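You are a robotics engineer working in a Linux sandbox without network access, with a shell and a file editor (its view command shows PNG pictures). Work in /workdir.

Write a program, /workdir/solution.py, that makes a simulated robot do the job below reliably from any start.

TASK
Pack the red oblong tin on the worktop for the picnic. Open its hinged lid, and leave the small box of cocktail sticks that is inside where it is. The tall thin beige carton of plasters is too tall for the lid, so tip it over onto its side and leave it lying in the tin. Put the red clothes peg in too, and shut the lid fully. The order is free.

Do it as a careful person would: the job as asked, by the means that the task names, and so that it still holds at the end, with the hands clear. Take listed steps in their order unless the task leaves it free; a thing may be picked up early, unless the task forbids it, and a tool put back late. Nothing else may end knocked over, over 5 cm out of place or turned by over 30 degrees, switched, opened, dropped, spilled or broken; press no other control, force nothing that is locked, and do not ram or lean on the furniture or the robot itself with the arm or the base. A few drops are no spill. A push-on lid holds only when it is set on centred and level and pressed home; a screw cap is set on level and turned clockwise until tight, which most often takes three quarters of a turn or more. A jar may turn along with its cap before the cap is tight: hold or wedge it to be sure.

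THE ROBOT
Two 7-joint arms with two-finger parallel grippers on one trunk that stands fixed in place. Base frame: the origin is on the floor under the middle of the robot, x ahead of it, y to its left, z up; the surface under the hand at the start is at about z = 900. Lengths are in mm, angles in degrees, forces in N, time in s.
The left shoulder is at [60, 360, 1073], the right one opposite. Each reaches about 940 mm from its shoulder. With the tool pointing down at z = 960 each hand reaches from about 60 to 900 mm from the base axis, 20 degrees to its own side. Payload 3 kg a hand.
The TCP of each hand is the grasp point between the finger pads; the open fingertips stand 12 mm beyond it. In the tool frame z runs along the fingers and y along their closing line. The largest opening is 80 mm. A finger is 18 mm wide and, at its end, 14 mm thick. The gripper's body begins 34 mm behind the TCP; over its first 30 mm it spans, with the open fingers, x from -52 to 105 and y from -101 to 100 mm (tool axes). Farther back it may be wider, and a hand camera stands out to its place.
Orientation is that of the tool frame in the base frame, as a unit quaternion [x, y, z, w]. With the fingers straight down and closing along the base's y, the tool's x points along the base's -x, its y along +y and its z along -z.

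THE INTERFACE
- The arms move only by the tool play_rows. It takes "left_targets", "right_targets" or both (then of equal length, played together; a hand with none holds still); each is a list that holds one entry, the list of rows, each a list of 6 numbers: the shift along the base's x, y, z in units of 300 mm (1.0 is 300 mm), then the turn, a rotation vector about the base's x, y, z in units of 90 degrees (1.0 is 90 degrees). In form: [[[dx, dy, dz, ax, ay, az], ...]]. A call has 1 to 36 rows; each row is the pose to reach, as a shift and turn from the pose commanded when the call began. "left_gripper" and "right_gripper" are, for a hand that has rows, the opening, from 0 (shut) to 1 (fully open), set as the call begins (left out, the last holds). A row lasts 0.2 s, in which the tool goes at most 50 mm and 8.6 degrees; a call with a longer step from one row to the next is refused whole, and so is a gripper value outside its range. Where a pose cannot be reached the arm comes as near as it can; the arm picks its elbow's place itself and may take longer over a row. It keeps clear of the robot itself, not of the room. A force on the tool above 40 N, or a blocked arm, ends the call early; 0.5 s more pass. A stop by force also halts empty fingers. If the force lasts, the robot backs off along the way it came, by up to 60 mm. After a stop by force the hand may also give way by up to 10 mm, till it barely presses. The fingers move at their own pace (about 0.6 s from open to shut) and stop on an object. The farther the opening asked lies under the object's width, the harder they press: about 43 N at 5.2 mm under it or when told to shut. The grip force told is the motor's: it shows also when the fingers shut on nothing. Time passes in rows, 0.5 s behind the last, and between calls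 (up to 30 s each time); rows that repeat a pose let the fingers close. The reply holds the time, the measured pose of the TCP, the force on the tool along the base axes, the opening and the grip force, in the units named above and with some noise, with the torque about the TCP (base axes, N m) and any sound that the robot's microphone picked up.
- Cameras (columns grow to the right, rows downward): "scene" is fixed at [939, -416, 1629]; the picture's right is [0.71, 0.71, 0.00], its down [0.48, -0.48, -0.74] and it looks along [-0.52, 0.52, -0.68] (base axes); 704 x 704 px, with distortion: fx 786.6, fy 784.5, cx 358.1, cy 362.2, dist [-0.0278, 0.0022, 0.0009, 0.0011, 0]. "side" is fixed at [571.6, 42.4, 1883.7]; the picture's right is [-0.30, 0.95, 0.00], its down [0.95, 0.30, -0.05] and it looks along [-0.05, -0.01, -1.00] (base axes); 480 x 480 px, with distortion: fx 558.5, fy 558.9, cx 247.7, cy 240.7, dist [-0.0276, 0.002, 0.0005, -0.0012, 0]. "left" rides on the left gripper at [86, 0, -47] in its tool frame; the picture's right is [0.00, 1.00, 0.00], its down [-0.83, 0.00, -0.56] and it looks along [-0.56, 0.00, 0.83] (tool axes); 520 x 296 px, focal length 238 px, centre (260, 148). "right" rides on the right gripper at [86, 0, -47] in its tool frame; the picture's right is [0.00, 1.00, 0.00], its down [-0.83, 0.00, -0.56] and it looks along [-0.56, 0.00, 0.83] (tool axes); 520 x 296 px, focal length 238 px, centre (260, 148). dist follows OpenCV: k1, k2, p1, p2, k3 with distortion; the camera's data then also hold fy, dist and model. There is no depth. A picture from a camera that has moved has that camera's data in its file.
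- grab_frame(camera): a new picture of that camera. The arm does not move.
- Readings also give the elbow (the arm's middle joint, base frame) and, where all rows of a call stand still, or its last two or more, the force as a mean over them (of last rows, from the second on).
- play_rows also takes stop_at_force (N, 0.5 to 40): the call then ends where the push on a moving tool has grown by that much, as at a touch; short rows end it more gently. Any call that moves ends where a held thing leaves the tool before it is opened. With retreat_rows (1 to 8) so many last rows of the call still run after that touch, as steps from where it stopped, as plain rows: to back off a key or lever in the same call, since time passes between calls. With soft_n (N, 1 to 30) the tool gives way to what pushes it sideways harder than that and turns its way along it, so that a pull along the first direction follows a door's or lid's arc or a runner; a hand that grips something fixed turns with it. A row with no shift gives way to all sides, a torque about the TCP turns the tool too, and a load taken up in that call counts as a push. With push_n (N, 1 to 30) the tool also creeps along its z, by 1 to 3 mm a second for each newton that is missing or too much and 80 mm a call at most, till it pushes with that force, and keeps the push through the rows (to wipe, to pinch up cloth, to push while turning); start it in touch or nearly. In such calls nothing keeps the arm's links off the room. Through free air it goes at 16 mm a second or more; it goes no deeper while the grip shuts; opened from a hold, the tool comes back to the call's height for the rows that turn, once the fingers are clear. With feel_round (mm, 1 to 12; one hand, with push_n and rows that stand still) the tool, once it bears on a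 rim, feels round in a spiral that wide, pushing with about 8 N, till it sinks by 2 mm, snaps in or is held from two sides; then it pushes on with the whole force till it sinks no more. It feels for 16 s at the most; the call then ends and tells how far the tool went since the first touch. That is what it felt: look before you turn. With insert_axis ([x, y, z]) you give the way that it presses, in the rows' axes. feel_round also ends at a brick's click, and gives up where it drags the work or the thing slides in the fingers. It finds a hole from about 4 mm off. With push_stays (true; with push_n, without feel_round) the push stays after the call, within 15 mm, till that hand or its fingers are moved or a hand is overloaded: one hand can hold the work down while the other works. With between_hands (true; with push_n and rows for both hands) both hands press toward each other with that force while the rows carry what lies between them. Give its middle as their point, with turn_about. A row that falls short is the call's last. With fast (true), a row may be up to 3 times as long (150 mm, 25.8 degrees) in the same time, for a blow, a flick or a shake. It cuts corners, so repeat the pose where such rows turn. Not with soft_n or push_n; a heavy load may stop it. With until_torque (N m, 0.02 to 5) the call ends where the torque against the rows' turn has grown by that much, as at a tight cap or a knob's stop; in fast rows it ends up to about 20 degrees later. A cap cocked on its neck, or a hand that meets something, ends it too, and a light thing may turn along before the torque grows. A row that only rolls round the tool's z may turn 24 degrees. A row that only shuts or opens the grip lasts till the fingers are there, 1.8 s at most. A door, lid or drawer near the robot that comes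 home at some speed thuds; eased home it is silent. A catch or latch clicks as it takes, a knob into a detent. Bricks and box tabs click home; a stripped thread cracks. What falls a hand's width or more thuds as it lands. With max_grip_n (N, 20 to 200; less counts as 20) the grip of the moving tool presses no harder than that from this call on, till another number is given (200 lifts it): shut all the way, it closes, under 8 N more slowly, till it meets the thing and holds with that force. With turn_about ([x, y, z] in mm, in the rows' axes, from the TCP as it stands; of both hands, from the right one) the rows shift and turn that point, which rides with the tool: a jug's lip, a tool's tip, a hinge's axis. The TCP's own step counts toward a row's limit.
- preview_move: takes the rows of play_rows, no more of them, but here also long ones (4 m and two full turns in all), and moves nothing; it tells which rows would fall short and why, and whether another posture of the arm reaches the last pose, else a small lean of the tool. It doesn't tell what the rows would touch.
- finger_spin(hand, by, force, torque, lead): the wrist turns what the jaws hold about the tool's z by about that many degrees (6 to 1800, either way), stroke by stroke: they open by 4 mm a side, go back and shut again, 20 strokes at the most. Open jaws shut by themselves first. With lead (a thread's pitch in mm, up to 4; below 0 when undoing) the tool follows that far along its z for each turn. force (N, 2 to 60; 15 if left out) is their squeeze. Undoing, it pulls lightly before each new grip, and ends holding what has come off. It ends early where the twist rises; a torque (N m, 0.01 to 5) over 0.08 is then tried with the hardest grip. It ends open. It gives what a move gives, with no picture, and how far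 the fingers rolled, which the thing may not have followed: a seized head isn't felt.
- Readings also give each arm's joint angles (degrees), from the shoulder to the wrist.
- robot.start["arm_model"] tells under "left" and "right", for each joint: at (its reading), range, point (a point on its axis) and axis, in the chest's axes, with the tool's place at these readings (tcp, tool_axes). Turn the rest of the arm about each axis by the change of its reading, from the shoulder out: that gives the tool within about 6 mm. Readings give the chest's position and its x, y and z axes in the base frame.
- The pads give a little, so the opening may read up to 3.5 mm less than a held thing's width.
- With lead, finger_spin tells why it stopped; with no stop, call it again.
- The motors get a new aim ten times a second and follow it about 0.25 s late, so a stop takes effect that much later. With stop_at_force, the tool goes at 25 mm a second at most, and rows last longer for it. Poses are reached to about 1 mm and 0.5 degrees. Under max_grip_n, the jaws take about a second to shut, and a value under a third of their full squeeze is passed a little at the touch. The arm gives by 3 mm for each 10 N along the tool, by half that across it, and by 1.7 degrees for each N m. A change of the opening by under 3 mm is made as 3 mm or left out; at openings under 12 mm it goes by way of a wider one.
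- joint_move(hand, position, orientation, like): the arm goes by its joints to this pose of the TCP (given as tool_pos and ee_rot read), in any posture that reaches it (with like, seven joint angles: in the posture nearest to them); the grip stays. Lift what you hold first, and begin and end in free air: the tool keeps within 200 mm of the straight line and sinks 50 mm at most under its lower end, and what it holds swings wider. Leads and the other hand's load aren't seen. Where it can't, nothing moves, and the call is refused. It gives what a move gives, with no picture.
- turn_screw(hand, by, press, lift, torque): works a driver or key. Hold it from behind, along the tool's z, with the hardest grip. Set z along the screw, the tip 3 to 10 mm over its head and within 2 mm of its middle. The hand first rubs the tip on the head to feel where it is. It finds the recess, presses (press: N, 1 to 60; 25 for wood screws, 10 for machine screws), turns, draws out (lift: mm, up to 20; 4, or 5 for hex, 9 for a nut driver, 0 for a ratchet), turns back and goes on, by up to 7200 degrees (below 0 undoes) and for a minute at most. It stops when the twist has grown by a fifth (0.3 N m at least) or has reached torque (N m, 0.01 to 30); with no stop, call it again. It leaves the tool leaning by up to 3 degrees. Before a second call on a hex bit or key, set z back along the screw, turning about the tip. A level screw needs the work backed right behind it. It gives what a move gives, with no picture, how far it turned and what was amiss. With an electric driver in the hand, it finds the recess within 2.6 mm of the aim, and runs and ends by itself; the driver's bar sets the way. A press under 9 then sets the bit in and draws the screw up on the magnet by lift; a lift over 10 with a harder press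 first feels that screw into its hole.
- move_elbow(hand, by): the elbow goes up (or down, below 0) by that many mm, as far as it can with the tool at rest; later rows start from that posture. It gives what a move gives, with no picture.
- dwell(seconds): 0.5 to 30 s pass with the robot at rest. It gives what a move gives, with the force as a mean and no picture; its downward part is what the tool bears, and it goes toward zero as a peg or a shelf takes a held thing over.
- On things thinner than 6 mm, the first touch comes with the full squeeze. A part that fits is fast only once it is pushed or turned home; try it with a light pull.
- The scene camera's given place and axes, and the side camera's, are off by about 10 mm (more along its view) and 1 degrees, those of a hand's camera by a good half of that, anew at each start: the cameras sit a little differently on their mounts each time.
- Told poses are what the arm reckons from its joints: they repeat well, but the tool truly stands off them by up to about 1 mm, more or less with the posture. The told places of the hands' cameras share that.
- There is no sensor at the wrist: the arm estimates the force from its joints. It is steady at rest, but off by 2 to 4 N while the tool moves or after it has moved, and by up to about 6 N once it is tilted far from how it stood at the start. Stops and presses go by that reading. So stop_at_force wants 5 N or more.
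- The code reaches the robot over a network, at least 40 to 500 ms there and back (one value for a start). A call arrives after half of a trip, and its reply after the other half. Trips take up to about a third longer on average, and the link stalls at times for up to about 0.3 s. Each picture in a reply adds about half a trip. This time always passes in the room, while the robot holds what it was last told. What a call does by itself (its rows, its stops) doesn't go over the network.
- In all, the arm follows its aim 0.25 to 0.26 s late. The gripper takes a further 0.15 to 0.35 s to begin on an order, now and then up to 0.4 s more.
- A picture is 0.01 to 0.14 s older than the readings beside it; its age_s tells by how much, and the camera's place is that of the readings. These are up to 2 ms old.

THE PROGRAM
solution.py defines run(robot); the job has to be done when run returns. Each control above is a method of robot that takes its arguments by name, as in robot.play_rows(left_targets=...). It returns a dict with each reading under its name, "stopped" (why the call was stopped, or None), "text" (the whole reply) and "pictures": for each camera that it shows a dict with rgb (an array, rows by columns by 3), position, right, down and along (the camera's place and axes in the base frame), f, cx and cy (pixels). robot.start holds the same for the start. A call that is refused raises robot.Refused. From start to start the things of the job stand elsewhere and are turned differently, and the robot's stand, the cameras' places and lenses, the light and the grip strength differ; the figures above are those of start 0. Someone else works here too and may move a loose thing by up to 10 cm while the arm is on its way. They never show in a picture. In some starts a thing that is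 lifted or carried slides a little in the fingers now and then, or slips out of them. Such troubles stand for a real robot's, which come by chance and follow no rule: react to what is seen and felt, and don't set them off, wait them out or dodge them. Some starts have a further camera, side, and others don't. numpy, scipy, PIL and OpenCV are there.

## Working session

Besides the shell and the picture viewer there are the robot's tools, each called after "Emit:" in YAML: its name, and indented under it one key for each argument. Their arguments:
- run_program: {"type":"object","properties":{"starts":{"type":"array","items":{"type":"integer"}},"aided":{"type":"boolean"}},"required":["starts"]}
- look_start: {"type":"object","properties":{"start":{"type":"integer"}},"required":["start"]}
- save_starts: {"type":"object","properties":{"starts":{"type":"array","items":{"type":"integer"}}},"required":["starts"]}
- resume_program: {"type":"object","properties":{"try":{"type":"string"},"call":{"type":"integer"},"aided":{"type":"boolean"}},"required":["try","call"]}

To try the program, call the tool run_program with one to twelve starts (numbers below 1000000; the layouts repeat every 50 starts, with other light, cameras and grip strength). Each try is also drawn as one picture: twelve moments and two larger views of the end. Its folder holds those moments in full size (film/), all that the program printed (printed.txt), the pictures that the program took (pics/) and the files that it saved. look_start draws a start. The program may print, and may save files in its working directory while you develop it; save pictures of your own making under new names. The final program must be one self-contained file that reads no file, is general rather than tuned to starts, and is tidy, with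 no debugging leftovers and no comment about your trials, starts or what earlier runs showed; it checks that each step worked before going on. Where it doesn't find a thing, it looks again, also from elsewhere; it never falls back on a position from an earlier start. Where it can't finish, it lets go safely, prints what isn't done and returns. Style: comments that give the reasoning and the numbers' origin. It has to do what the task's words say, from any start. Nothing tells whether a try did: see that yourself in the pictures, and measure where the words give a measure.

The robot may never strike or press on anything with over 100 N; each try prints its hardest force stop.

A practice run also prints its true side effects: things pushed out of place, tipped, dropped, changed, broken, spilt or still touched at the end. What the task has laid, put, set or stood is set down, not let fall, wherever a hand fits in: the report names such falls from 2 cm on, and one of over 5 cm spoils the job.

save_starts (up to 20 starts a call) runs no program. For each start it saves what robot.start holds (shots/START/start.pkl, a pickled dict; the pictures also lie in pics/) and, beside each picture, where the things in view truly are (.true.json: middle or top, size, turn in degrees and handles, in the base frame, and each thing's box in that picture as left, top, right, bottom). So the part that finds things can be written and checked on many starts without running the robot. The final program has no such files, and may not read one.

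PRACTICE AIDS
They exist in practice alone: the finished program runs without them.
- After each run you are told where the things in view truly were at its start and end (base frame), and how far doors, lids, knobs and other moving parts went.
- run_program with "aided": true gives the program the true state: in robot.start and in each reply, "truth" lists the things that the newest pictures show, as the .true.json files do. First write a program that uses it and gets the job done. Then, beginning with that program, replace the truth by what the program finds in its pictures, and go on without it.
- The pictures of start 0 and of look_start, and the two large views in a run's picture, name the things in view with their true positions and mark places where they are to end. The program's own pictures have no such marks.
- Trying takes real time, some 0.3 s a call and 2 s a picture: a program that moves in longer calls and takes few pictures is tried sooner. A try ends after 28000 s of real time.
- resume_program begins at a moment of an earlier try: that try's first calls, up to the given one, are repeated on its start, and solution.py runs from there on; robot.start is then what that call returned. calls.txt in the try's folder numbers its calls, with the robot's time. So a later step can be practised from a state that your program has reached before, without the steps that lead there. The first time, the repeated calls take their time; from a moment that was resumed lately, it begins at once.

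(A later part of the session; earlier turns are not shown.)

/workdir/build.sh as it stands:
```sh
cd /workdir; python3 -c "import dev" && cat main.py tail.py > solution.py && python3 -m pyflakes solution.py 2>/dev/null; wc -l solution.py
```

```bash
cd /workdir && cat parts/60_plan.py
```

```text
# ---------------------------------------------------------------- planning

class Scene(namedtuple("Scene", "front back tin angle things")):
    """What is known: the free strip of worktop, the tin, its lid's angle, the loose things."""

    def without(self, *names):
        return self._replace(things={n: t for n, t in self.things.items() if n not in names})

    def having(self, name, thing):
        return self._replace(things={**self.things, name: thing})

    def tin_solids(self):
        return [apply(self.tin, BODY), apply(lid_pose(self.tin, self.angle), LID)]

    def in_tin(self, pose):
        return (abs(inverse(self.tin) @ pose)[:3, 3] < (65, 90, RIM)).all()

    def with_tin(self, tin, angle):
        """What is in the tin moves with it."""
        moved = tin @ inverse(self.tin)
        inside = {n: Thing(moved @ t.pose, t.size) for n, t in self.things.items() if self.in_tin(t.pose)}
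        return self._replace(tin=tin, angle=angle, things={**self.things, **inside})

    def inside(self):
        return [n for n, t in self.things.items() if self.in_tin(t.pose)]

    def loose(self, *left_out):
        return list(self.without(*left_out, *self.inside()).things.values())

    def room_boxes(self):
        """The back row has clear glasses, which pictures hardly show, so it counts as steps
        all along: the mugs' handles, then the height of the jug, then the appliances."""
        steps = [(shift(self.back + x + 300, 0, TOP), (600, 3000, 2 * z)) for x, z in ((-20, 92), (5, 111), (110, 320))]
        return [(shift(700, 0, TOP - 100), (2000, 3000, 200)), *steps]

    def tin_boxes(self):
        lid = lid_pose(self.tin, self.angle)
        boxes = [(lid @ shift(z=(RIM + LID_TOP) / 2), (130, 180, LID_TOP - RIM)), (lid @ shift(71, 0, 84), TAB)]
        for s in (-1, 1):
            boxes += [(self.tin @ shift(64 * s, 0, RIM / 2), (2, 180, RIM)),
                      (self.tin @ shift(0, 88.5 * s, RIM / 2), (130, 3, RIM))]
        return boxes

    def boxes(self):
        """All that is in the way, the worktop first."""
        return self.room_boxes() + self.tin_boxes() + list(self.things.values())


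# reach and hold are the tool's pose in the thing's frame before and after the fingers shut.
Grasp = namedtuple("Grasp", "reach hold opening width cost")
Move = namedtuple("Move", "hand grasp goal")
STAND_OFF = shift(z=-70)        # from there, what the fingers aim at is in the picture's middle
# What a plan may allow itself, tried in this order: how near the front edge it puts a thing (one
# that slips from rim height bounces up to 100 mm), how high it carries, how far the peg's middle
# sinks after it is let go, and how much nearer the back row the hand comes.
Leeway = namedtuple("Leeway", "edge height fall deeper")
LEEWAYS = [Leeway(*n) for n in ((105, 1130, 20, 0), (75, 1130, 20, 0), (75, 1230, 20, 0), (75, 1230, 25, 0),
                                (75, 1230, 36, 0), (75, 1230, 36, 18), (45, 1230, 36, 40))]
# Ways to let the peg go: how steeply it hangs, and how far its low end is above the tin's floor.
HANGS = np.array([(33, 0), (35, 0), (38, 0), (44, 0), (26, 7), (17, 14), (26, 13), (11, 22), (20, 22)])
PLAY = 10.0                     # the fingers open by this much to let go


def carton_grasps(size, tipping):
    """15 mm inside the top. For tipping, at a corner and leaning, so as to stay
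    above the worktop through a quarter turn."""
    z = max(size[2] / 2 - 15, 19 - size[2] / 2)
    ways = (grid([size[0] / 2 - 15], (15, 30, 45, 60, 75), (0, 180), (0, 180)) if tipping else
            grid(np.arange(-2, 3) * (size[0] - 38) / 4, (0, 10, -10, 20, -20), (0, 180), [0]))
    poses = turn(Z, ways[:, 3]) @ shift(ways[:, 0], 0, z) @ leaning(ways[:, 1], ways[:, 2])
    costs = abs(ways[:, 1] - 45) / 3 if tipping else abs(ways[:, 0]) / 2 + abs(ways[:, 1]) / 2
    return [Grasp(p, p, min(size[1] + 35, 80), size[1], c) for p, c in zip(poses, costs)]


def low_grip(x, lean, flip, air=1.2):
    """A grip on the peg with so much air under the fingertips' lowest corner."""
    height = air + 12 * np.cos(np.radians(lean)) + 9 * abs(np.sin(np.radians(lean)))
    return shift(x, 0, height - PEG[2] / 2) @ leaning(lean, flip)


def peg_grasps(packing):
    """The palm is longer than the tin, so the fingertips stay 35 mm above its floor. For
    packing, the peg is thus taken by its jaws with the tool leaning, and then hangs down.
    Where room is short it may be taken askew (it turns as the fingers shut) or end to end.

    The peg tapers, so it bears on the corner of each pad that points to its handles. Beyond
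    a lean of 26 degrees that corner would ride over its upper edge and squeeze it out."""
    if packing:
        return [Grasp(grip, grip, 36, 10, 0) for grip in [low_grip(-29, -26, flip, 0.4) for flip in (0, 180)]]
    grasps = []
    for lean, flip in grid((0, 20, -20, 35), (0, 180)):
        grip, lengthwise = low_grip(0, lean, flip), turn(Z, 90) @ low_grip(0, lean, flip)
        grasps += [Grasp(shift(x) @ turn(Z, askew) @ grip, shift(x) @ grip, 40 + 0.6 * abs(askew), 12,
                         abs(lean) / 4 + abs(askew) / 2 - x / 2)
                   for x, askew in [(-22, 0), *grid([-6], range(-54, 55, 18))] if abs(askew) + abs(lean) < 57]
        grasps.append(Grasp(lengthwise, lengthwise, 80, PEG[0], 60 + abs(lean) / 4))
    return grasps


def packing_goals(scene, name, leeway):
    """Free poses in the tin and their costs. The open lid leaves the palm room only along the
    hinge, so both things lie across the tin: the carton best far from the sticks, the peg
    between them. The peg is let go with its far end on the floor and its middle under 20 mm
    up; higher only where the hand fits in no deeper."""
    sticks = scene.things.get("sticks")
    side = np.sign((inverse(scene.tin) @ sticks.pose)[1, 3]) if sticks else 0
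    taken = [scene.things[n] for n in scene.without(name).inside()]
    if name == "carton":
        y, yaw, askew = grid(np.arange(-48, 49, 12) if side else [0], (0, 180), (0, 14, -14) if side else [0]).T
        size, goals = ON_SIDE, placed(0, y, FLOOR + ON_SIDE[2] / 2, yaw + askew)
        costs = abs(y + 33 * side) / 2 + 2 * abs(askew)
    else:
        x, y, yaw, way = grid((8, 20), np.arange(-54, 55, 9) if side else [0], (0, 180), range(len(HANGS))).T
        hang, above = HANGS[way.astype(int)].T
        fall = above + PEG[0] / 2 * np.sin(np.radians(hang)) + PEG[2] / 2 * (np.cos(np.radians(hang)) - 1)
        size, goals = PEG, placed(x, y, FLOOR + PEG[2] / 2 + fall, yaw) @ turn(Y, hang)
        costs = np.where(fall < leeway.fall, 6 * (fall - fall.min()) + above + abs(y - (20 + above) * side) / 4, np.inf)
        if side and "carton" not in scene.inside():         # keep the carton's place free
            ends = packing_ends(scene, "carton", leeway, True) or packing_ends(scene, "carton", leeway, False)
            taken += [Thing(move.goal, ON_SIDE) for _, move in ends[:1]]
    goals = scene.tin @ goals
    # Nothing is to end on top of something else.
    room = room_round(goals, size, scene.tin_boxes() + [(pose, (*s[:2], 300)) for pose, s in taken])
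    free = (room > 2) & (costs < np.inf)
    return goals[free], (costs + 10 * np.maximum(6 - room, 0))[free]


def room_round(poses, size, boxes):
    return gap(apply(poses, thing_balls(Thing(np.eye(4), size))[:, :3]), 5, boxes)


def lowering(scene, goal, size):
    """How far a thing comes straight down onto its goal: from 25 mm above worktop or rim."""
    return 25 + (TOP + RIM - base_of(Thing(goal, size)) if scene.in_tin(goal) else 0)


def end_costs(scene, name, hand, grasp, poses, taking, margin=0):
    """How awkward it is to take a thing from, or put it at, each pose; inf where it can't be done."""
    worktop, *others = scene.without(name).boxes()
    tools = (poses @ (grasp.reach if taking else grasp.hold))[:, None]
    rises = shift(z=np.linspace(0, lowering(scene, poses[0], scene.things[name].size), 4))
    ways = np.concatenate([rises @ tools, tools @ shift(z=np.linspace(0, STAND_OFF[2, 3], 4)[1:])], 1)
    spare = ease(hand, ways).min(1) - margin
    costs, near = np.full(len(poses), np.inf), spare > 0
    if near.any():
        balls = hand_balls(grasp.opening if taking else grasp.width + PLAY)
        rooms = clearance(hand, ways[near], balls, others) - margin
        fits = (rooms.min(1) > 2) & (clearance(hand, ways[near, 0], balls, [worktop]) > 0.5)
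        costs[near] = np.where(fits, np.maximum(25 - spare[near], 0) + 2 * np.maximum(12 - rooms[:, 1:].min(1), 0), np.inf)
    return costs


def carrying(scene, name, hand, start, held, goal, highest):
    """A route for a held thing to above its goal. What slips out shouldn't fall far or
    off the worktop, so it goes as low as it can, and never beyond the front edge.

    The carton can slide down by some 30 mm before it leaves the fingertips, and would then drag
    the tin along by its rim. So the thing also counts 18 mm lower; the route adds 12 mm."""
    end = shift(z=lowering(scene, goal, held.size)) @ goal @ inverse(held.pose)
    slid = [Thing(shift(*-18 * tool[2, :3]) @ held.pose, held.size) for tool in (start, end)]
    balls = np.vstack([hand_balls(held.size[1]), *map(thing_balls, [held, *slid])])
    heights = np.arange(min(start[2, 3], end[2, 3]), highest, 15)
    return route(hand, start, end, balls, scene.without(name).boxes(), heights, scene.front + 30)


def whole_way(scene, name, move, highest):
    """The tool's poses through a move, or None if the thing can't be carried there."""
    hand, grasp, goal = move
    thing = scene.things[name]
    taken = thing.pose @ grasp.reach
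    legs = carrying(scene, name, hand, shift(z=20) @ taken, Thing(inverse(grasp.hold), thing.size), goal, highest)
    if legs is None:
        return None
    return [taken @ STAND_OFF, taken, *legs[1][::4], legs[2][-1], goal @ grasp.hold, goal @ grasp.hold @ STAND_OFF]


def best_first(offers, count):
    """The cheapest possible few of each hand's (cost, move, ...); alike moves fail alike."""
    offers = sorted((o for o in offers if o[0] < np.inf), key=lambda o: o[0])
    return sorted((o for hand in SIDE for o in [o for o in offers if o[1].hand == hand][:count]), key=lambda o: o[0])


def when_packing(scene, name):
    """The scene as it will be when a thing goes in: the lid open, the peg before the carton."""
    return scene if scene.angle >= AJAR else scene._replace(angle=OPEN).without(*["peg"] * (name == "carton"))


def packing_ends(scene, name, leeway, as_it_lies):
    """The best moves that end in the tin; if as_it_lies, only with grasps that the thing offers now."""
    pose, size = scene.things[name]
    if as_it_lies and size not in (ON_SIDE, PEG):
        return []
    goals, goal_costs = packing_goals(scene, name, leeway)
    offers = []
    for hand, grasp in itertools.product(SIDE, peg_grasps(True) if name == "peg" else carton_grasps(ON_SIDE, False)):
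        cost = grasp.cost + (end_costs(scene, name, hand, grasp, pose[None], True)[0] if as_it_lies else 0)
        if cost < np.inf and len(goals):
            costs = cost + goal_costs + end_costs(scene, name, hand, grasp, goals, False)
            offers += [(costs[i], Move(hand, grasp, goals[i])) for i in np.argsort(costs)[:2]]
    return best_first(offers, 10)


def deepened(scene, move, highest):
    """The move with the carton up to 7 mm deeper in the fingers, where the palm has room for
    that. If it then slides by 20 mm, it is still held by more than the pads' very tips."""
    hand, grasp, goal = move
    for grip in shift(z=(-7, -4)) @ grasp.hold:
        deep = Move(hand, grasp._replace(reach=grip, hold=grip), goal)
        cost = sum(end_costs(scene, "carton", hand, deep.grasp, pose[None], taking)[0]
                   for pose, taking in ((scene.things["carton"].pose, True), (goal, False)))
        if cost < np.inf and whole_way(scene, "carton", deep, highest):
            return deep
    return move


def plan_packing(scene, name, leeway, reachable):
    """A move that takes a thing from where it is into the tin, or None."""
    x, _, z = scene.things[name].pose[:3, 3]
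    if x < scene.front + leeway.edge - 15 or z > ON_LID:
        return None
    ahead, scene = scene.angle < AJAR, when_packing(scene, name)
    for _, move in best_first(packing_ends(scene, name, leeway, True), 3):
        way = whole_way(scene, name, move, leeway.height)
        if way and (ahead or reachable(move.hand, way)):
            return deepened(scene, move, leeway.height) if name == "carton" else move
    return None


def free_spots(scene, name, edge):
    """Places on the worktop with room round them, those on the way to the tin first."""
    spots = grid(np.arange(scene.front + edge, scene.back - 70, 45), np.arange(-480, 481, 40), [TOP + 10])
    spots = spots[gap(spots[:, None], 0, scene.without(name).boxes()[1:]) > 65]
    length = apart(shift(*spots.T), scene.things[name].pose) + 1.3 * apart(shift(*spots.T), scene.tin)
    return spots[np.argsort(length + np.maximum(scene.front + 120 - spots[:, 0], 0))]


def plan_setting_out(scene, name, leeway, reachable, may_tip=True):
    """A move on the worktop that brings a thing nearer to being packed, or None. It tips the
    carton onto its narrow side (a flat one first onto its end), turns a thing or hands it over."""
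    pose, size = scene.things[name]
    tipping = may_tip and size in (UPRIGHT, FLAT)
    after = size[::-1] if tipping else size
    takes = best_first([(grasp.cost + end_costs(scene, name, hand, grasp, pose[None], True)[0], Move(hand, grasp, None))
                        for grasp in (peg_grasps(False) if size == PEG else carton_grasps(size, tipping))
                        for hand in SIDE], 8)
    if after in (ON_SIDE, PEG):
        later = when_packing(scene, name).having(name, Thing(pose, after))
        nexts = packing_ends(later, name, leeway, False)
    else:       # it has yet to be tipped, which is easiest with the tool leaning half-way
        later = scene.having(name, Thing(pose, after))
        nexts = [(0, Move(hand, grasp, None)) for grasp in carton_grasps(after, True) for hand in SIDE if not grasp.cost]
    tried = 0
    for x, y, _ in free_spots(scene, name, leeway.edge) if takes and nexts else ():
        rests = placed(x, y, TOP + after[2] / 2, np.arange(0, 360, 22.5))
        # The other loose thing needs room for the hand as well.
        room = np.minimum(room_round(rests, after, scene.without(name).boxes()[1:]),
                          room_round(rests, after, scene.loose(name)) - 60)
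        useful = (room > 35) & (tipping | (mismatch(rests, pose, cuboid(after)) > 15))
        # The next grip gets a margin, as the thing will lie a little differently.
        onward = np.array([cost + end_costs(later, name, move.hand, move.grasp, rests, True, 6) for cost, move in nexts])
        onward += np.where(useful, 0, np.inf)
        offers = []
        for cost, (hand, grasp, _) in takes if onward.min() < np.inf else ():
            # Tipping brings the grasped side to the top.
            goals = rests @ turn(Y, -90) @ turn(Z, 180 * (grasp.hold[0, 3] < 0)) if tipping else rests
            costs = (cost + onward.min(0) + 10 * np.linalg.norm(goals[:, :3, 1] - pose[:3, 1], axis=1)
                     + end_costs(scene, name, hand, grasp, goals, False))
            i = np.argmin(costs)
            offers.append((costs[i], Move(hand, grasp, goals[i]), Thing(rests[i], after), nexts[np.argmin(onward[:, i])][1]))
        for _, move, rest, then in best_first(offers, 1):
            way = whole_way(scene, name, move, leeway.height)
            if (way and (then.goal is None or whole_way(later.having(name, rest), name, then, leeway.height))
                    and reachable(move.hand, way)):
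                return move
            tried += 1
        if tried > 40:
            break
    return None


def plan_shifting(scene, name, leeway, reachable):
    """A move that takes a carton to where it can be tipped, or None."""
    return plan_setting_out(scene, name, leeway, reachable, False) if scene.things[name].size in (UPRIGHT, FLAT) else None


def plan_move(scene, name, reachable):
    """The next move toward packing a thing, taking no more leeway than is needed, or None."""
    for leeway, planner in [*itertools.product(LEEWAYS, (plan_packing, plan_setting_out)),
                            *itertools.product(LEEWAYS, [plan_shifting])]:
        move = planner(scene._replace(back=scene.back + leeway.deeper), name, leeway, reachable)
        if move:
            return move
    return None


def carton_first(scene):
    """The peg is best packed first, since the fingers that hold it need more room than the carton
    does. But where it can't be lowered to the floor, it might bounce into the carton's place."""
    def plan(state, name):
        return plan_move(state, name, lambda *_: True)

    peg = plan(scene, "peg")
    dropped = peg and base_of(Thing(peg.goal, PEG)) > TOP + FLOOR + 5
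    carton = dropped and plan(scene, "carton")
    return bool(carton and scene.in_tin(carton.goal) and plan(scene.having("carton", Thing(carton.goal, ON_SIDE)), "peg"))


def tools_at(tin, lean, flip, points, x, z):
    """Tool poses, leaning toward the tin's front, that have the points at (x, 0, z) when unflipped."""
    tools = tin @ leaning(lean) @ shift(-x, 0, -z) @ turn(Z, flip)
    tools[:, :3, 3] += points[:, :3, 3] - tin[:3, 3]
    return tools


def lid_angles(start, end):
    return np.linspace(start, end, int(abs(end - start) / 3) + 2)


def leading(tin, lean, flip, start, end):
    """The tool's poses as it leads the lid by its tab, which juts 12 mm from the lid's edge.
    The fingers, 18 mm wide, pinch its sides 6 mm from their tips and keep 2.5 mm off that edge."""
    angles = lid_angles(start, end)
    slant = np.radians(angles + lean)
    grips = lid_pose(tin, angles) @ shift(67.5 + 6 * abs(np.sin(slant)) + 9 * abs(np.cos(slant)), 0, 84)
    return tools_at(tin, lean, flip, grips, 0 * angles, 6)


def pushing(tin, lean, flip, start, end):
    """The tool's poses as shut fingers push the tab's underside, from 8 degrees ahead of it.
    They overlap it by 9 mm; once the lid slants away from them, their tips bear on it."""
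    angles = lid_angles(start - 8, end)
    side = 9 + 9 * np.tan(np.radians(np.maximum(angles + lean - 90, 0)))
    return tools_at(tin, lean, flip, lid_pose(tin, angles) @ shift(77, 0, 82), side, 3)


def shutting(tin, lean, flip, start, end):
    """The tool's poses as shut fingers push the lid over, from 6 degrees behind it. While it leans
    against them, they overlap the tab's end by 17 mm; then their tips bear on its top."""
    angles = lid_angles(start + 6, end)
    slant = np.radians(np.minimum(angles + lean, 90))
    beyond = np.radians(angles + lean) - slant
    tips = shift(77 - 17 * np.cos(beyond) + 9 * np.sin(beyond) - 12 * np.cos(slant), 0,
                 LID_TOP + 17 * np.sin(beyond) + 9 * np.cos(beyond) * abs(np.sin(slant)))
    return tools_at(tin, lean, flip, lid_pose(tin, angles) @ tips, 0 * angles, 12)


def plan_lid(scene, manner, end, reachable):
    """The hand, lean and flip with which to turn the lid to an angle."""
    found = []
    for deeper, hand, (lean, flip) in itertools.product({leeway.deeper for leeway in LEEWAYS}, SIDE,
                                                        grid(range(-20, 41, 10), (0, 180))):
        others = scene._replace(back=scene.back + deeper).room_boxes() + list(scene.things.values())
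        way = manner(scene.tin, lean, flip, scene.angle, end)
        way = np.concatenate([way[:1] @ STAND_OFF, way[::4], way[-1:], way[-1:] @ shift(z=-30)])
        spare, room = ease(hand, way).min(), clearance(hand, way, hand_balls(45), others).min()
        for tool, angle in ((way[1], scene.angle), (way[-2], end)):
            room = min(room, gap(apply(tool, PALM[:, :3]), PALM[:, 3], scene._replace(angle=angle).tin_boxes()))
        if spare > 0 and room > 3 and np.ptp(last_joint(hand, way)) < 90:
            cost = 10 * deeper + max(30 - spare, 0) + max(20 - room, 0) + abs(lean + 5) / 2
            found.append((cost, hand, lean, flip, way))
    for _, hand, lean, flip, way in sorted(found, key=lambda f: f[0]):
        if reachable(hand, way):
            return hand, lean, flip
    raise GiveUp("neither hand reaches the lid's tab")


def plan_look(scene, target, toward, at_work):
    """A hand and pose from which the camera sees a point from about that direction."""
    yaws, leans, distances = grid(np.arange(0, 360, 30), (0, 12, 24, 34), (280, 330)).T
    tools = turn(Z, yaws) @ leaning(leans)
    cameras = tools @ CAMERA
    tools[:, :3, 3] = target - distances[:, None] * cameras[:, :3, 2] - cameras[:, :3, 3]
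    off = np.degrees(np.arccos(np.clip(-cameras[:, :3, 2] @ unit(toward), -1, 1)))
    offers = []
    for hand in SIDE:
        spare, room = ease(hand, tools), clearance(hand, tools[:, None], hand_balls(80), scene.boxes())[:, 0]
        costs = 2 * off + distances / 10 + np.maximum(30 - spare, 0) + 15 * (hand != at_work[0])
        costs += abs(last_joint(hand, tools) - last_joint(hand, at_work[1][hand])) / 15
        costs[(spare < 5) | (room < 20)] = np.inf
        offers.append((costs.min(), hand, tools[np.argmin(costs)]))
    cost, hand, pose = min(offers, key=lambda o: o[0])
    return (hand, pose) if cost < np.inf else None
```

```bash
cd /workdir && cat parts/80_job.py
```

```text
# ----------------------------------------------------------------- the job

# For the left hand, mirrored for the right: x, y, z, yaw, lean. The views overlap widely
# and come from all round, and the hand stays above the open lid (220 mm).
SURVEY = [(590, 120, 1200, 55, 0), (560, 380, 1200, 0, 0), (640, 170, 1200, -90, 0), (650, 220, 1170, 180, 30)]
PARK = (420, 500, 1250, -45, 0)
SIZES = {"carton": (UPRIGHT, ON_SIDE, FLAT), "peg": (PEG,), "sticks": (STICKS,)}
LAYERS = {"carton": card_layers, "peg": red_layers}
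LAYERS_ON_LID = {"carton": bright_layers, "peg": lid_layers}
LAYERS_IN_TIN = {"carton": bright_layers, "peg": red_layers, "sticks": green_layers}


def posture(hand, x, y, z, yaw, lean):
    return placed(x, SIDE[hand] * y, z, SIDE[hand] * yaw) @ leaning(lean)


class Job:
    def __init__(self, robot):
        self.arms = Arms(robot)
        self.scene = None
        self.at_work = "right"      # the other hand is parked
        self.tab_missed = []        # the tin's supposed poses where no tab was felt
        self.refusals = 0           # how often a fit wasn't believed

    # ---- getting about

    def way_to(self, hand, pose):
        """Empty, the hand crosses above the upright carton's height, wherever that may be."""
        boxes = self.scene.boxes() if self.scene else [(shift(700, 0, TOP), (2000, 3000, 2))]
        return route(hand, self.arms.pose(hand), pose, hand_balls(80), boxes, np.arange(1075, 1300, 30))

    def follow(self, hand, legs, pace, **options):
        for leg in legs:
            if self.arms.short_of(hand, leg[-1]) > 1.5:
                self.arms.move(hand, leg, pace, **options)
                if self.arms.reading["stopped"]:
                    raise Mishap(f"the {hand} hand met something or lost what it held")

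    def park(self):
        self.go(self.at_work, posture(self.at_work, *PARK))
        if self.arms.wound(self.at_work):
            self.arms.unwind(self.at_work)

    def use(self, hand):
        if hand != self.at_work:
            self.park()
            self.at_work = hand

    def go(self, hand, pose, opening=80):
        self.use(hand)
        legs = self.way_to(hand, pose)
        if legs is None:
            raise Mishap(f"the {hand} hand has no clear way")
        self.follow(hand, legs[:1], 40)
        self.follow(hand, legs[1:], 40, **{f"{hand}_gripper": opening / 80})
        if abs(self.arms.width(hand) - opening) > 3:
            self.arms.grip(hand, opening)

    def reachable(self, hand, way):
        self.use(hand)
        legs = self.way_to(hand, way[0])
        return legs is not None and self.arms.reaches(hand, [*legs[1][::6], legs[1][-1], *way])

    # ---- looking

    def insist(self, quality, least, doubt):
        """A dull or blurred camera lowers all fits, so each refusal lowers the bar a little."""
        if quality < least - 0.04 * min(self.refusals, 4):
            self.refusals += 1
            raise Mishap(doubt)

    def look_at(self, target, toward=Z):
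        """A list of the one view of a point, empty if no hand gets there."""
        plan = plan_look(self.scene, target, toward, (self.at_work, {h: self.arms.pose(h) for h in SIDE}))
        if plan is None:
            return []
        self.go(*plan)
        return [self.arms.look(plan[0])]

    def survey(self, aside):
        """Look over the whole worktop, from places shifted aside by so many mm, and find everything afresh."""
        views = []
        for hand in sorted(SIDE, key=lambda h: (h == self.at_work) == (self.scene is None)):
            for place in SURVEY:
                self.go(hand, shift(y=SIDE[hand] * aside) @ posture(hand, *place))
                views.append(self.arms.look(hand))
        if self.scene is None:
            self.arms.mounts = calibrate(views)
        front, back = self.scene[:2] if self.scene else free_strip(views)
        area = shift((front + back) / 2 + 5), (back - front + 30, 1200)
        tin, angle, quality = find_tin(views, area)
        note("tin", tin, angle, quality)
        self.insist(quality, 0.4, "the tin isn't to be seen")
        scene = self.scene or Scene(front, back, tin, angle, {})
        self.scene = scene.without(*set(scene.things) - set(scene.inside())).with_tin(tin, angle)
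        if angle >= AJAR:
            self.look_inside()
        for name in ("carton", "peg"):
            if name not in self.scene.things:
                self.find_outside(name, views, area)
        if angle == 0:
            self.find_front(views)

    def find_front(self, views):
        """The tab is on the wall that bears the lettering: its contrast is 0.16 and more, the
        plain wall's under 0.08. A side where the fingers have missed the tab comes second."""
        def promise(tin):
            misses = sum(mismatch(tin, tried, BODY) < 10 for tried in self.tab_missed)
            return -misses, lettering(views, tin, hidden) or 0.12

        tins, hidden = [self.scene.tin, self.scene.tin @ turn(Z, 180)], [*map(solid, self.scene.loose())]
        for tin in sorted(tins, key=lambda t: t[0, 0]):
            if all(lettering(views, t, hidden) is None for t in tins):
                views = views + self.look_at(apply(tin, np.array([(65, 0, 45)]))[0], tin[:3, 0] + 1.4 * Z)
        note("lettering", [lettering(views, t, hidden) for t in tins])
        self.scene = self.scene.with_tin(max(tins, key=promise), 0.0)

    def find_outside(self, name, views, area):
        """Where the views don't show the thing, look straight down at more places. What
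        has slipped while it was carried across the shut tin may lie on the lid."""
        middle, tin = (self.scene.front + self.scene.back) / 2, self.scene.tin
        searches = [([], TOP, area), (grid([middle], (-380, -130, 130, 380), [TOP]), TOP, area)]
        if self.scene.angle == 0:
            searches.append(([tin[:3, 3]], ON_LID, (tin, (130, 180))))
        best = None, 0.0
        for places, base, area in searches:
            if best[1] < SURE:
                views = views + [view for place in places for view in self.look_at(place)]
                layers, hidden = self.sight(name, base)
                best = max(best, find_thing(views, layers, SIZES[name], base, area, hidden, 10), key=lambda f: f[1])
                note(name, *best)
        self.insist(best[1], FAIR, f"the {name} isn't to be seen")
        self.scene = self.scene.having(name, best[0])

    def sight(self, name, base):
        """The layers that show a thing resting at this height, and what may hide it."""
        return (LAYERS_ON_LID[name], []) if base > TOP + RIM else (LAYERS[name], self.scene.tin_solids())

    def look_inside(self, laid=None):
        """Measure the open tin and what lies in it. What was seen there before may now be hidden.

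        In there, true outlines fit at 0.49 and more, chance ones at up to 0.39. Less will do for
        the sticks, which the task says are there, and near the pose in which a thing was just laid."""
        views = self.look_at(self.scene.tin[:3, 3])
        self.scene = self.scene.with_tin(*self.refit_tin(views))
        floor = self.scene.tin, (110, 160)
        for name in [name for name in SIZES if name not in self.scene.things]:
            thing, quality = find_thing(views, LAYERS_IN_TIN[name], SIZES[name], TOP + FLOOR, floor, [], 4)
            note("inside", name, thing, quality, None if thing is None else inverse(self.scene.tin) @ thing.pose)
            if quality > 0.25 and self.scene.in_tin(thing.pose) and (
                    quality > 0.44 or name == "sticks" or laid is not None and apart(thing.pose, laid) < 15):
                self.scene = self.scene.having(name, thing)

    def refit_tin(self, views, hidden=()):
        tin, angle, quality = fit_tin(views, self.scene.tin, self.scene.angle, [*map(solid, self.scene.loose()), *hidden], 4.0)
        note("tin", tin, angle, quality)
        self.insist(quality, 0.3, "the tin isn't where it was")
        return tin, angle

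    def check_tin(self, view, hidden=()):
        """From close by only a part of the tin shows and its fit is good to just 3 mm, so a
        smaller change isn't believed. Gives the lid's angle."""
        tin, angle = self.refit_tin([view], hidden)
        if apart(tin, self.scene.tin) > 4 or mismatch(tin, self.scene.tin, BODY) > 7:
            self.scene = self.scene.with_tin(tin, self.scene.angle)
        return angle

    def refit_thing(self, name, view):
        """Measure a thing on the worktop from close by. One that has slid or was pushed along itself
        still fits its old place fairly well, so the surroundings are searched too. With an end out
        of view, a label's edge can outdo the true end by 0.08, so the old place gets that much ahead."""
        old = self.scene.things[name]
        layers, hidden = self.sight(name, base_of(old))
        fits = [fit_thing([view], layers, Thing(old.pose @ shift(x), old.size), hidden) for x in (0, -12, 12, -24, 24)]
        thing, quality = max(fits, key=lambda f: f[1] + 0.08 * (f is fits[0]))
        rival, rival_quality = find_thing([view], layers, [old.size], base_of(old), (old.pose, (130, 130)), hidden, 3)
        note(name, thing, quality, rival, rival_quality)
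        elsewhere = rival is not None and apart(rival.pose, thing.pose) > 6
        self.insist(quality, max(0.4, elsewhere * rival_quality - 0.1), f"the {name} isn't where it was")
        self.scene = self.scene.having(name, thing)
        return thing

    # ---- handling

    def check_grip(self, name, hand, grasp):
        """The pads' give and the peg's taper account for 1.6 mm. Taken by its handles, the peg is 4 mm thinner."""
        note("width", self.arms.width(hand), grasp.width)
        if abs(self.arms.width(hand) - grasp.width) > 2.5:
            raise Mishap(f"the {name} isn't in the fingers as it should be")

    def take(self, name, hand, grasp):
        """Grip a thing and lift it by 20 mm. Gives the tool's pose at the grip."""
        self.go(hand, self.scene.things[name].pose @ grasp.reach @ STAND_OFF, grasp.opening)
        tool = self.refit_thing(name, self.arms.look(hand)).pose @ grasp.reach
        try:
            # The last 3 mm go slower still, as the fingertips may reach the worktop.
            if (self.arms.feel(hand, tool @ shift(z=-55), tool @ shift(z=-3)) > 4
                    or self.arms.feel(hand, tool, pace=1.0) > 4):
                raise Mishap(f"the fingers met something on their way to the {name}")
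            self.arms.grip(hand, 0)
            self.arms.look(hand)  # dev
            self.check_grip(name, hand, grasp)
        except Mishap:
            self.arms.failures.append((hand, tool))
            self.release(hand, grasp.opening)
            raise
        if self.arms.feel(hand, shift(z=20) @ tool) > 4 or self.arms.reading["stopped"]:
            self.arms.grip(hand, 0)         # if the thing has stayed behind, the fingers are still closing
        return tool

    def carry(self, name, hand, held, goal):
        for leeway in LEEWAYS:
            scene = self.scene._replace(back=self.scene.back + leeway.deeper)
            legs = carrying(scene, name, hand, self.arms.pose(hand), held, goal, leeway.height + 25)
            if legs:
                return self.follow(hand, legs, 25)
        raise Mishap(f"there is no clear way for the {name}")

    def put(self, name, hand, grasp, goal):
        """Carry the held thing to above its goal, lower it, let go and draw back."""
        held = Thing(inverse(grasp.hold), self.scene.things[name].size)
        self.arms.look(hand)  # dev
        self.check_grip(name, hand, grasp)
        self.carry(name, hand, held, goal)
        view = self.arms.look(hand)
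        self.check_grip(name, hand, grasp)
        if self.scene.in_tin(goal):
            in_tin = inverse(self.scene.tin) @ goal
            self.check_tin(view, [apply(view.tool, solid(held))])
            goal = self.scene.tin @ in_tin
        tool = goal @ inverse(held.pose)
        above = shift(z=lowering(self.scene, goal, held.size)) @ tool
        short = self.arms.feel(hand, above, tool)
        note("put short", short, self.arms.reading["stopped"])
        # A thing that has slid down in the fingers touches up to 30 mm early, but the sticks' box is 25 mm high.
        if short > (23 if self.scene.in_tin(goal) else 30):
            self.arms.feel(hand, above)
            raise Mishap(f"the {name} met something on its way down")
        self.release(hand, self.arms.width(hand) + PLAY)
        self.scene = self.scene.having(name, settled(Thing(goal, held.size)))

    def put_back(self, name, hand, grasp, taken):
        """Set a held thing down where it was taken or, failing that, on what is below it."""
        try:
            self.put(name, hand, grasp, taken @ inverse(grasp.hold))
        except Mishap:
            if self.arms.grip(hand, 0) > 4:
                self.arms.feel(hand, shift(z=TOP + 10 - self.arms.pose(hand)[2, 3]) @ self.arms.pose(hand))
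                self.release(hand, self.arms.width(hand) + PLAY)

    def release(self, hand, opening):
        self.arms.grip(hand, opening)
        self.arms.feel(hand, self.arms.pose(hand) @ STAND_OFF)

    def transfer(self, name, move):
        """Make a move, and see that the thing has ended where it should."""
        hand, grasp, goal = move
        note("move", name, hand, goal, grasp.cost, goal @ grasp.hold)
        taken = self.take(name, hand, grasp)
        try:
            self.put(name, hand, grasp, goal)
        except Mishap:
            if self.arms.grip(hand, 0) > 4:       # right after a slip, the fingers are still closing
                self.put_back(name, hand, grasp, taken)
            raise
        if not self.scene.in_tin(goal):
            self.refit_thing(name, self.arms.look(hand))
            return
        self.scene = self.scene.without(name)
        self.look_inside(goal)
        if name not in self.scene.things:
            raise Mishap(f"the {name} isn't to be seen in the tin")

    def approach_lid(self, manner, end, opening):
        """Measure the lid from close by and bring the fingers to its tab. Gives the hand and its way on."""
        hand, lean, flip = plan_lid(self.scene, manner, end, self.reachable)
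        note("lid", hand, lean, flip)
        self.go(hand, manner(self.scene.tin, lean, flip, self.scene.angle, end)[0] @ STAND_OFF, 45)
        angle = self.check_tin(self.arms.look(hand))
        self.scene = self.scene._replace(angle=angle)
        way = manner(self.scene.tin, lean, flip, self.scene.angle, end)
        self.arms.move(hand, [way[0] @ shift(z=-50)], 10, **{f"{hand}_gripper": opening / 80})
        if self.arms.feel(hand, way[0]) > 5:
            self.arms.feel(hand, way[0] @ STAND_OFF)
            raise Mishap("the fingers met something on their way to the tab")
        return hand, way[1:]

    def lift_lid(self):
        """Raise the lid by its tab, pinched so lightly (2.2 mm under its width) that it swivels between the pads."""
        hand, way = self.approach_lid(leading, STEEP, 45)
        try:
            if self.arms.grip(hand, TAB[1] - 2.2) < TAB[1] - 0.8:
                self.tab_missed.append(self.scene.tin)
                raise Mishap("the tab isn't between the fingers")
            short = self.arms.move(hand, way, 7.0, stop_at_force=12)
            note("lid short", short, self.arms.width(hand), self.arms.reading["stopped"])
            self.scene = self.scene._replace(angle=STEEP)
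            if short > 12 or self.arms.width(hand) < TAB[1] - 0.8:
                raise Mishap("the lid didn't go all the way up")
        finally:
            self.arms.grip(hand, 45)
            self.arms.feel(hand, self.arms.pose(hand) @ shift(z=-30))

    def push_lid(self):
        """Open the steep lid fully. Led by the tab so far, it would drag the light tin along."""
        hand, way = self.approach_lid(pushing, OPEN, 0)
        short = self.arms.move(hand, way, 7.0, stop_at_force=12)
        note("push short", short, self.arms.reading["stopped"])
        self.arms.feel(hand, self.arms.pose(hand) @ shift(z=-30))
        self.scene = self.scene._replace(angle=OPEN)
        self.look_inside()

    def shut_lid(self):
        """Push the lid over and home. The fingers' height then tells if it is: 2 mm are 1 degree."""
        hand, way = self.approach_lid(shutting, 0.0, 0)
        short = self.arms.move(hand, way[:-1], 7.0, stop_at_force=12)
        note("shut short", short, self.arms.reading["stopped"])
        for force in (8, 24) if short < 20 else ():     # the task gives 24 N as the most that a clip takes
            self.arms.move(hand, [shift(z=-12) @ way[-1]], 5.0, stop_at_force=force)
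            gape = self.arms.pose(hand)[2, 3] - way[-1, 2, 3]
            note("gape", gape, self.arms.reading[f"{hand}_contact_force"], self.arms.reading["stopped"])
            self.arms.move(hand, [way[-1] @ shift(z=-30)], 10)
            if abs(gape) < 3.5:
                self.scene = self.scene._replace(angle=0.0)
                return
        self.arms.feel(hand, self.arms.pose(hand) @ shift(z=-30))
        raise Mishap("the lid isn't shut fully")

    # ---- the order of things

    def waiting(self):
        """What is yet to be packed. A carton that stands in the tin doesn't count as packed."""
        packed = [n for n in self.scene.inside() if self.scene.things[n].size != UPRIGHT] if self.scene else []
        return [name for name in ("carton", "peg") if name not in packed]

    def setting_out(self, scene):
        """A thing that has to be moved on the worktop before it can be packed, and that move."""
        for name in self.waiting():
            move = plan_move(scene, name, self.reachable)
            if move and not scene.in_tin(move.goal):
                return name, move
        return None

    def step(self):
        """Do the next thing that the scene calls for. Tells whether that was the last."""
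        if self.arms.wound(self.at_work):
            self.park()
        waiting = self.waiting()
        if not waiting:
            self.shut_lid()
        elif self.scene.angle < STEEP - 15:
            # The open lid is in the way, so things are set out before it goes up.
            chore = self.setting_out(self.scene)
            self.transfer(*chore) if chore else self.lift_lid()
        elif self.scene.angle < AJAR:
            self.push_lid()
        else:
            self.pack(waiting if len(waiting) == 1 or carton_first(self.scene) else waiting[::-1])
        return not waiting

    def pack(self, names):
        """Bring the first thing that can be moved nearer to being packed."""
        for name in names:
            move = plan_move(self.scene, name, self.reachable)
            if move:
                return self.transfer(name, move)
        if not self.setting_out(self.scene._replace(angle=0.0)):
            raise GiveUp(f"no hand can bring the {names[0]} into the tin")
        return self.shut_lid()          # only the lid is in the way

    def work(self):
        for attempt in range(12):
            try:
                self.survey((0, 40, -30)[attempt % 3])
                for _ in range(14):
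                    if self.step():
                        return
            except Mishap as mishap:
                print(f"Looking again: {mishap}.")
                note("MISHAP", mishap)
        raise GiveUp("too much went wrong")


def run(robot):
    job = Job(robot)
    try:
        job.work()
    except GiveUp as reason:
        undone = [f"packing the {name}" for name in job.waiting()] + ["shutting the lid on them"]
        print(f"Not done: {', '.join(undone)}; {reason}.")
    try:
        job.park()
    except Mishap as reason:
        print(f"Not done: drawing the hand back; {reason}.")
```

```bash
cd /workdir && sh build.sh && cp -r parts my/parts_024 && cat dev.py | head -80 && cat summ.py
```

```text
1506 solution.py
import glob, pickle, json, time, sys, os, numpy as np, cv2
np.set_printoptions(precision=2, suppress=True, linewidth=200)
src=''.join(open(f).read() for f in sorted(glob.glob('/workdir/parts/*.py'))).rstrip()+'\n'
open('/workdir/main.py','w').write(src)
from main import *
import main as M, gt
IDS=[0,3,4,7,10,13,16,22,30,33,34,39]
def survey(i):
    return [View(h,p,80) for h,p,t in pickle.load(open(f'/workdir/runs/006_start{i}/views.pkl','rb'))]
def calibrated(i):
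    v=survey(i); m=pickle.load(open(f'/workdir/my/mounts{i}.pkl','rb'))
    for x in v: x.pose=x.told@m[x.hand]
    return v
def true_scene(i):
    T=gt.things(i); t=T['crackers tin']; c=T['fabric plasters box']; p=T['clothes peg']
    pc=apply(placed(*p['centre'],p['yaw']),np.array([[0,-4.3,0]]))[0]
    return placed(*t['centre'][:2],TOP,t['yaw']-90), Thing(placed(*c['centre'],c['yaw']),UPRIGHT), Thing(placed(pc[0],pc[1],905.5,p['yaw']),PEG)
def draw(v,solids,img=None,sc=1):
    im=np.ascontiguousarray(v.rgb[...,::-1].astype(np.uint8)) if img is None else np.repeat(np.nan_to_num(np.clip(img,0,1)*255,nan=100).astype(np.uint8)[...,None],3,2)
    im=cv2.resize(im,None,fx=sc,fy=sc,interpolation=cv2.INTER_LINEAR)
    for s in solids:
        cv2.polylines(im,[cv2.convexHull(np.round(np.clip((v.project(s)+.5)*sc-.5,-9999,9999)*8).astype(np.int32))],True,(0,255,0),1,cv2.LINE_AA,3)
    return im
def sheet(ims,cols,out='my/a.png'):
    H=max(i.shape[0] for i in ims); W=max(i.shape[1] for i in ims)
    ims=[cv2.copyMakeBorder(i,0,H-i.shape[0],0,W-i.shape[1],0) for i in ims]
    while len(ims)%cols: ims.append(ims[0]*0)
    cv2.imwrite(out,np.vstack([np.hstack(ims[i:i+cols]) for i in range(0,len(ims),cols)]))
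def err(a,b,sym=360):
    d=a[:3,3]-b[:3,3]; return '(%.1f %.1f %.1f°)'%(d[0],d[1],(heading(a)-heading(b)+sym/2)%sym-sym/2)
def load_run(name):
    L=pickle.load(open(f'/workdir/runs/{name}/log.pkl','rb')); V=[]
    for d in L['views']:
        v=View(d['hand'],d['picture'],d['width']); v.pose=v.told@L['mounts'][v.hand]; v.where=d['where']; v.call=d['call']
        s=d['scene']; v.scene=None if s is None else Scene(*s[:4],{n:Thing(*t) for n,t in s[4].items()})
        t=d['truth']; t=t['things'] if isinstance(t,dict) else (t or [])
        v.truth={}
        for x in t:
            if 'centre' in x: v.truth.setdefault(x['name'],x)
        V.append(v)
    return V,L['calls']
def bgr(v): return np.ascontiguousarray(v.rgb[...,::-1].astype(np.uint8))
def show(r,a,b,thing='clothes peg'):
    V,C=load_run(r); print(r)
    for n in range(a,b+1):
        name,k,o=C[n-1]
        if name=='play_rows':
            h='left' if 'left_targets' in k else 'right'
            print(' ',n,h[0],len(k[h+'_targets'][0]),*[y if 'gripper' in x else x[:4] for x,y in k.items() if 'targets' not in x],'t',o['time_s'],o[h+'_tool_pos'],'F',o[h+'_contact_force'],'w',o[h+'_width'],(o['stopped'] or '')[11:60],o.get('heard') or '')
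        elif name=='grab_frame':
            print(' ',n,'look v%d'%[v.call for v in V].index(n),[(x['centre'],x['yaw'],x.get('tilt')) for x in o['truth'] if x['name']==thing and 'centre' in x][:1])
import pickle, json, glob, os, sys
for i in sorted(int(x) for x in os.listdir('shots')):
    s=pickle.load(open(f'shots/{i}/start.pkl','rb'))
    T={}
    for f in glob.glob(f'shots/{i}/pics/*.true.json'):
        for t in json.load(open(f))['things']:
            T.setdefault(t['name'],t)
    print(i,list(s['pictures']),s['left_tool_pos'],s['right_tool_pos'],s['chest position'], s['pictures']['scene']['position'])
    for n,t in T.items():
        if any(k in n for k in ['tin','plaster','peg','stick']):
            print('    ',n,{k:v for k,v in t.items() if k not in('name','box','moves','now')})
    print('     others',[(n,t['centre']) for n,t in T.items() if not any(k in n for k in ['tin','plaster','peg','stick'])])
```

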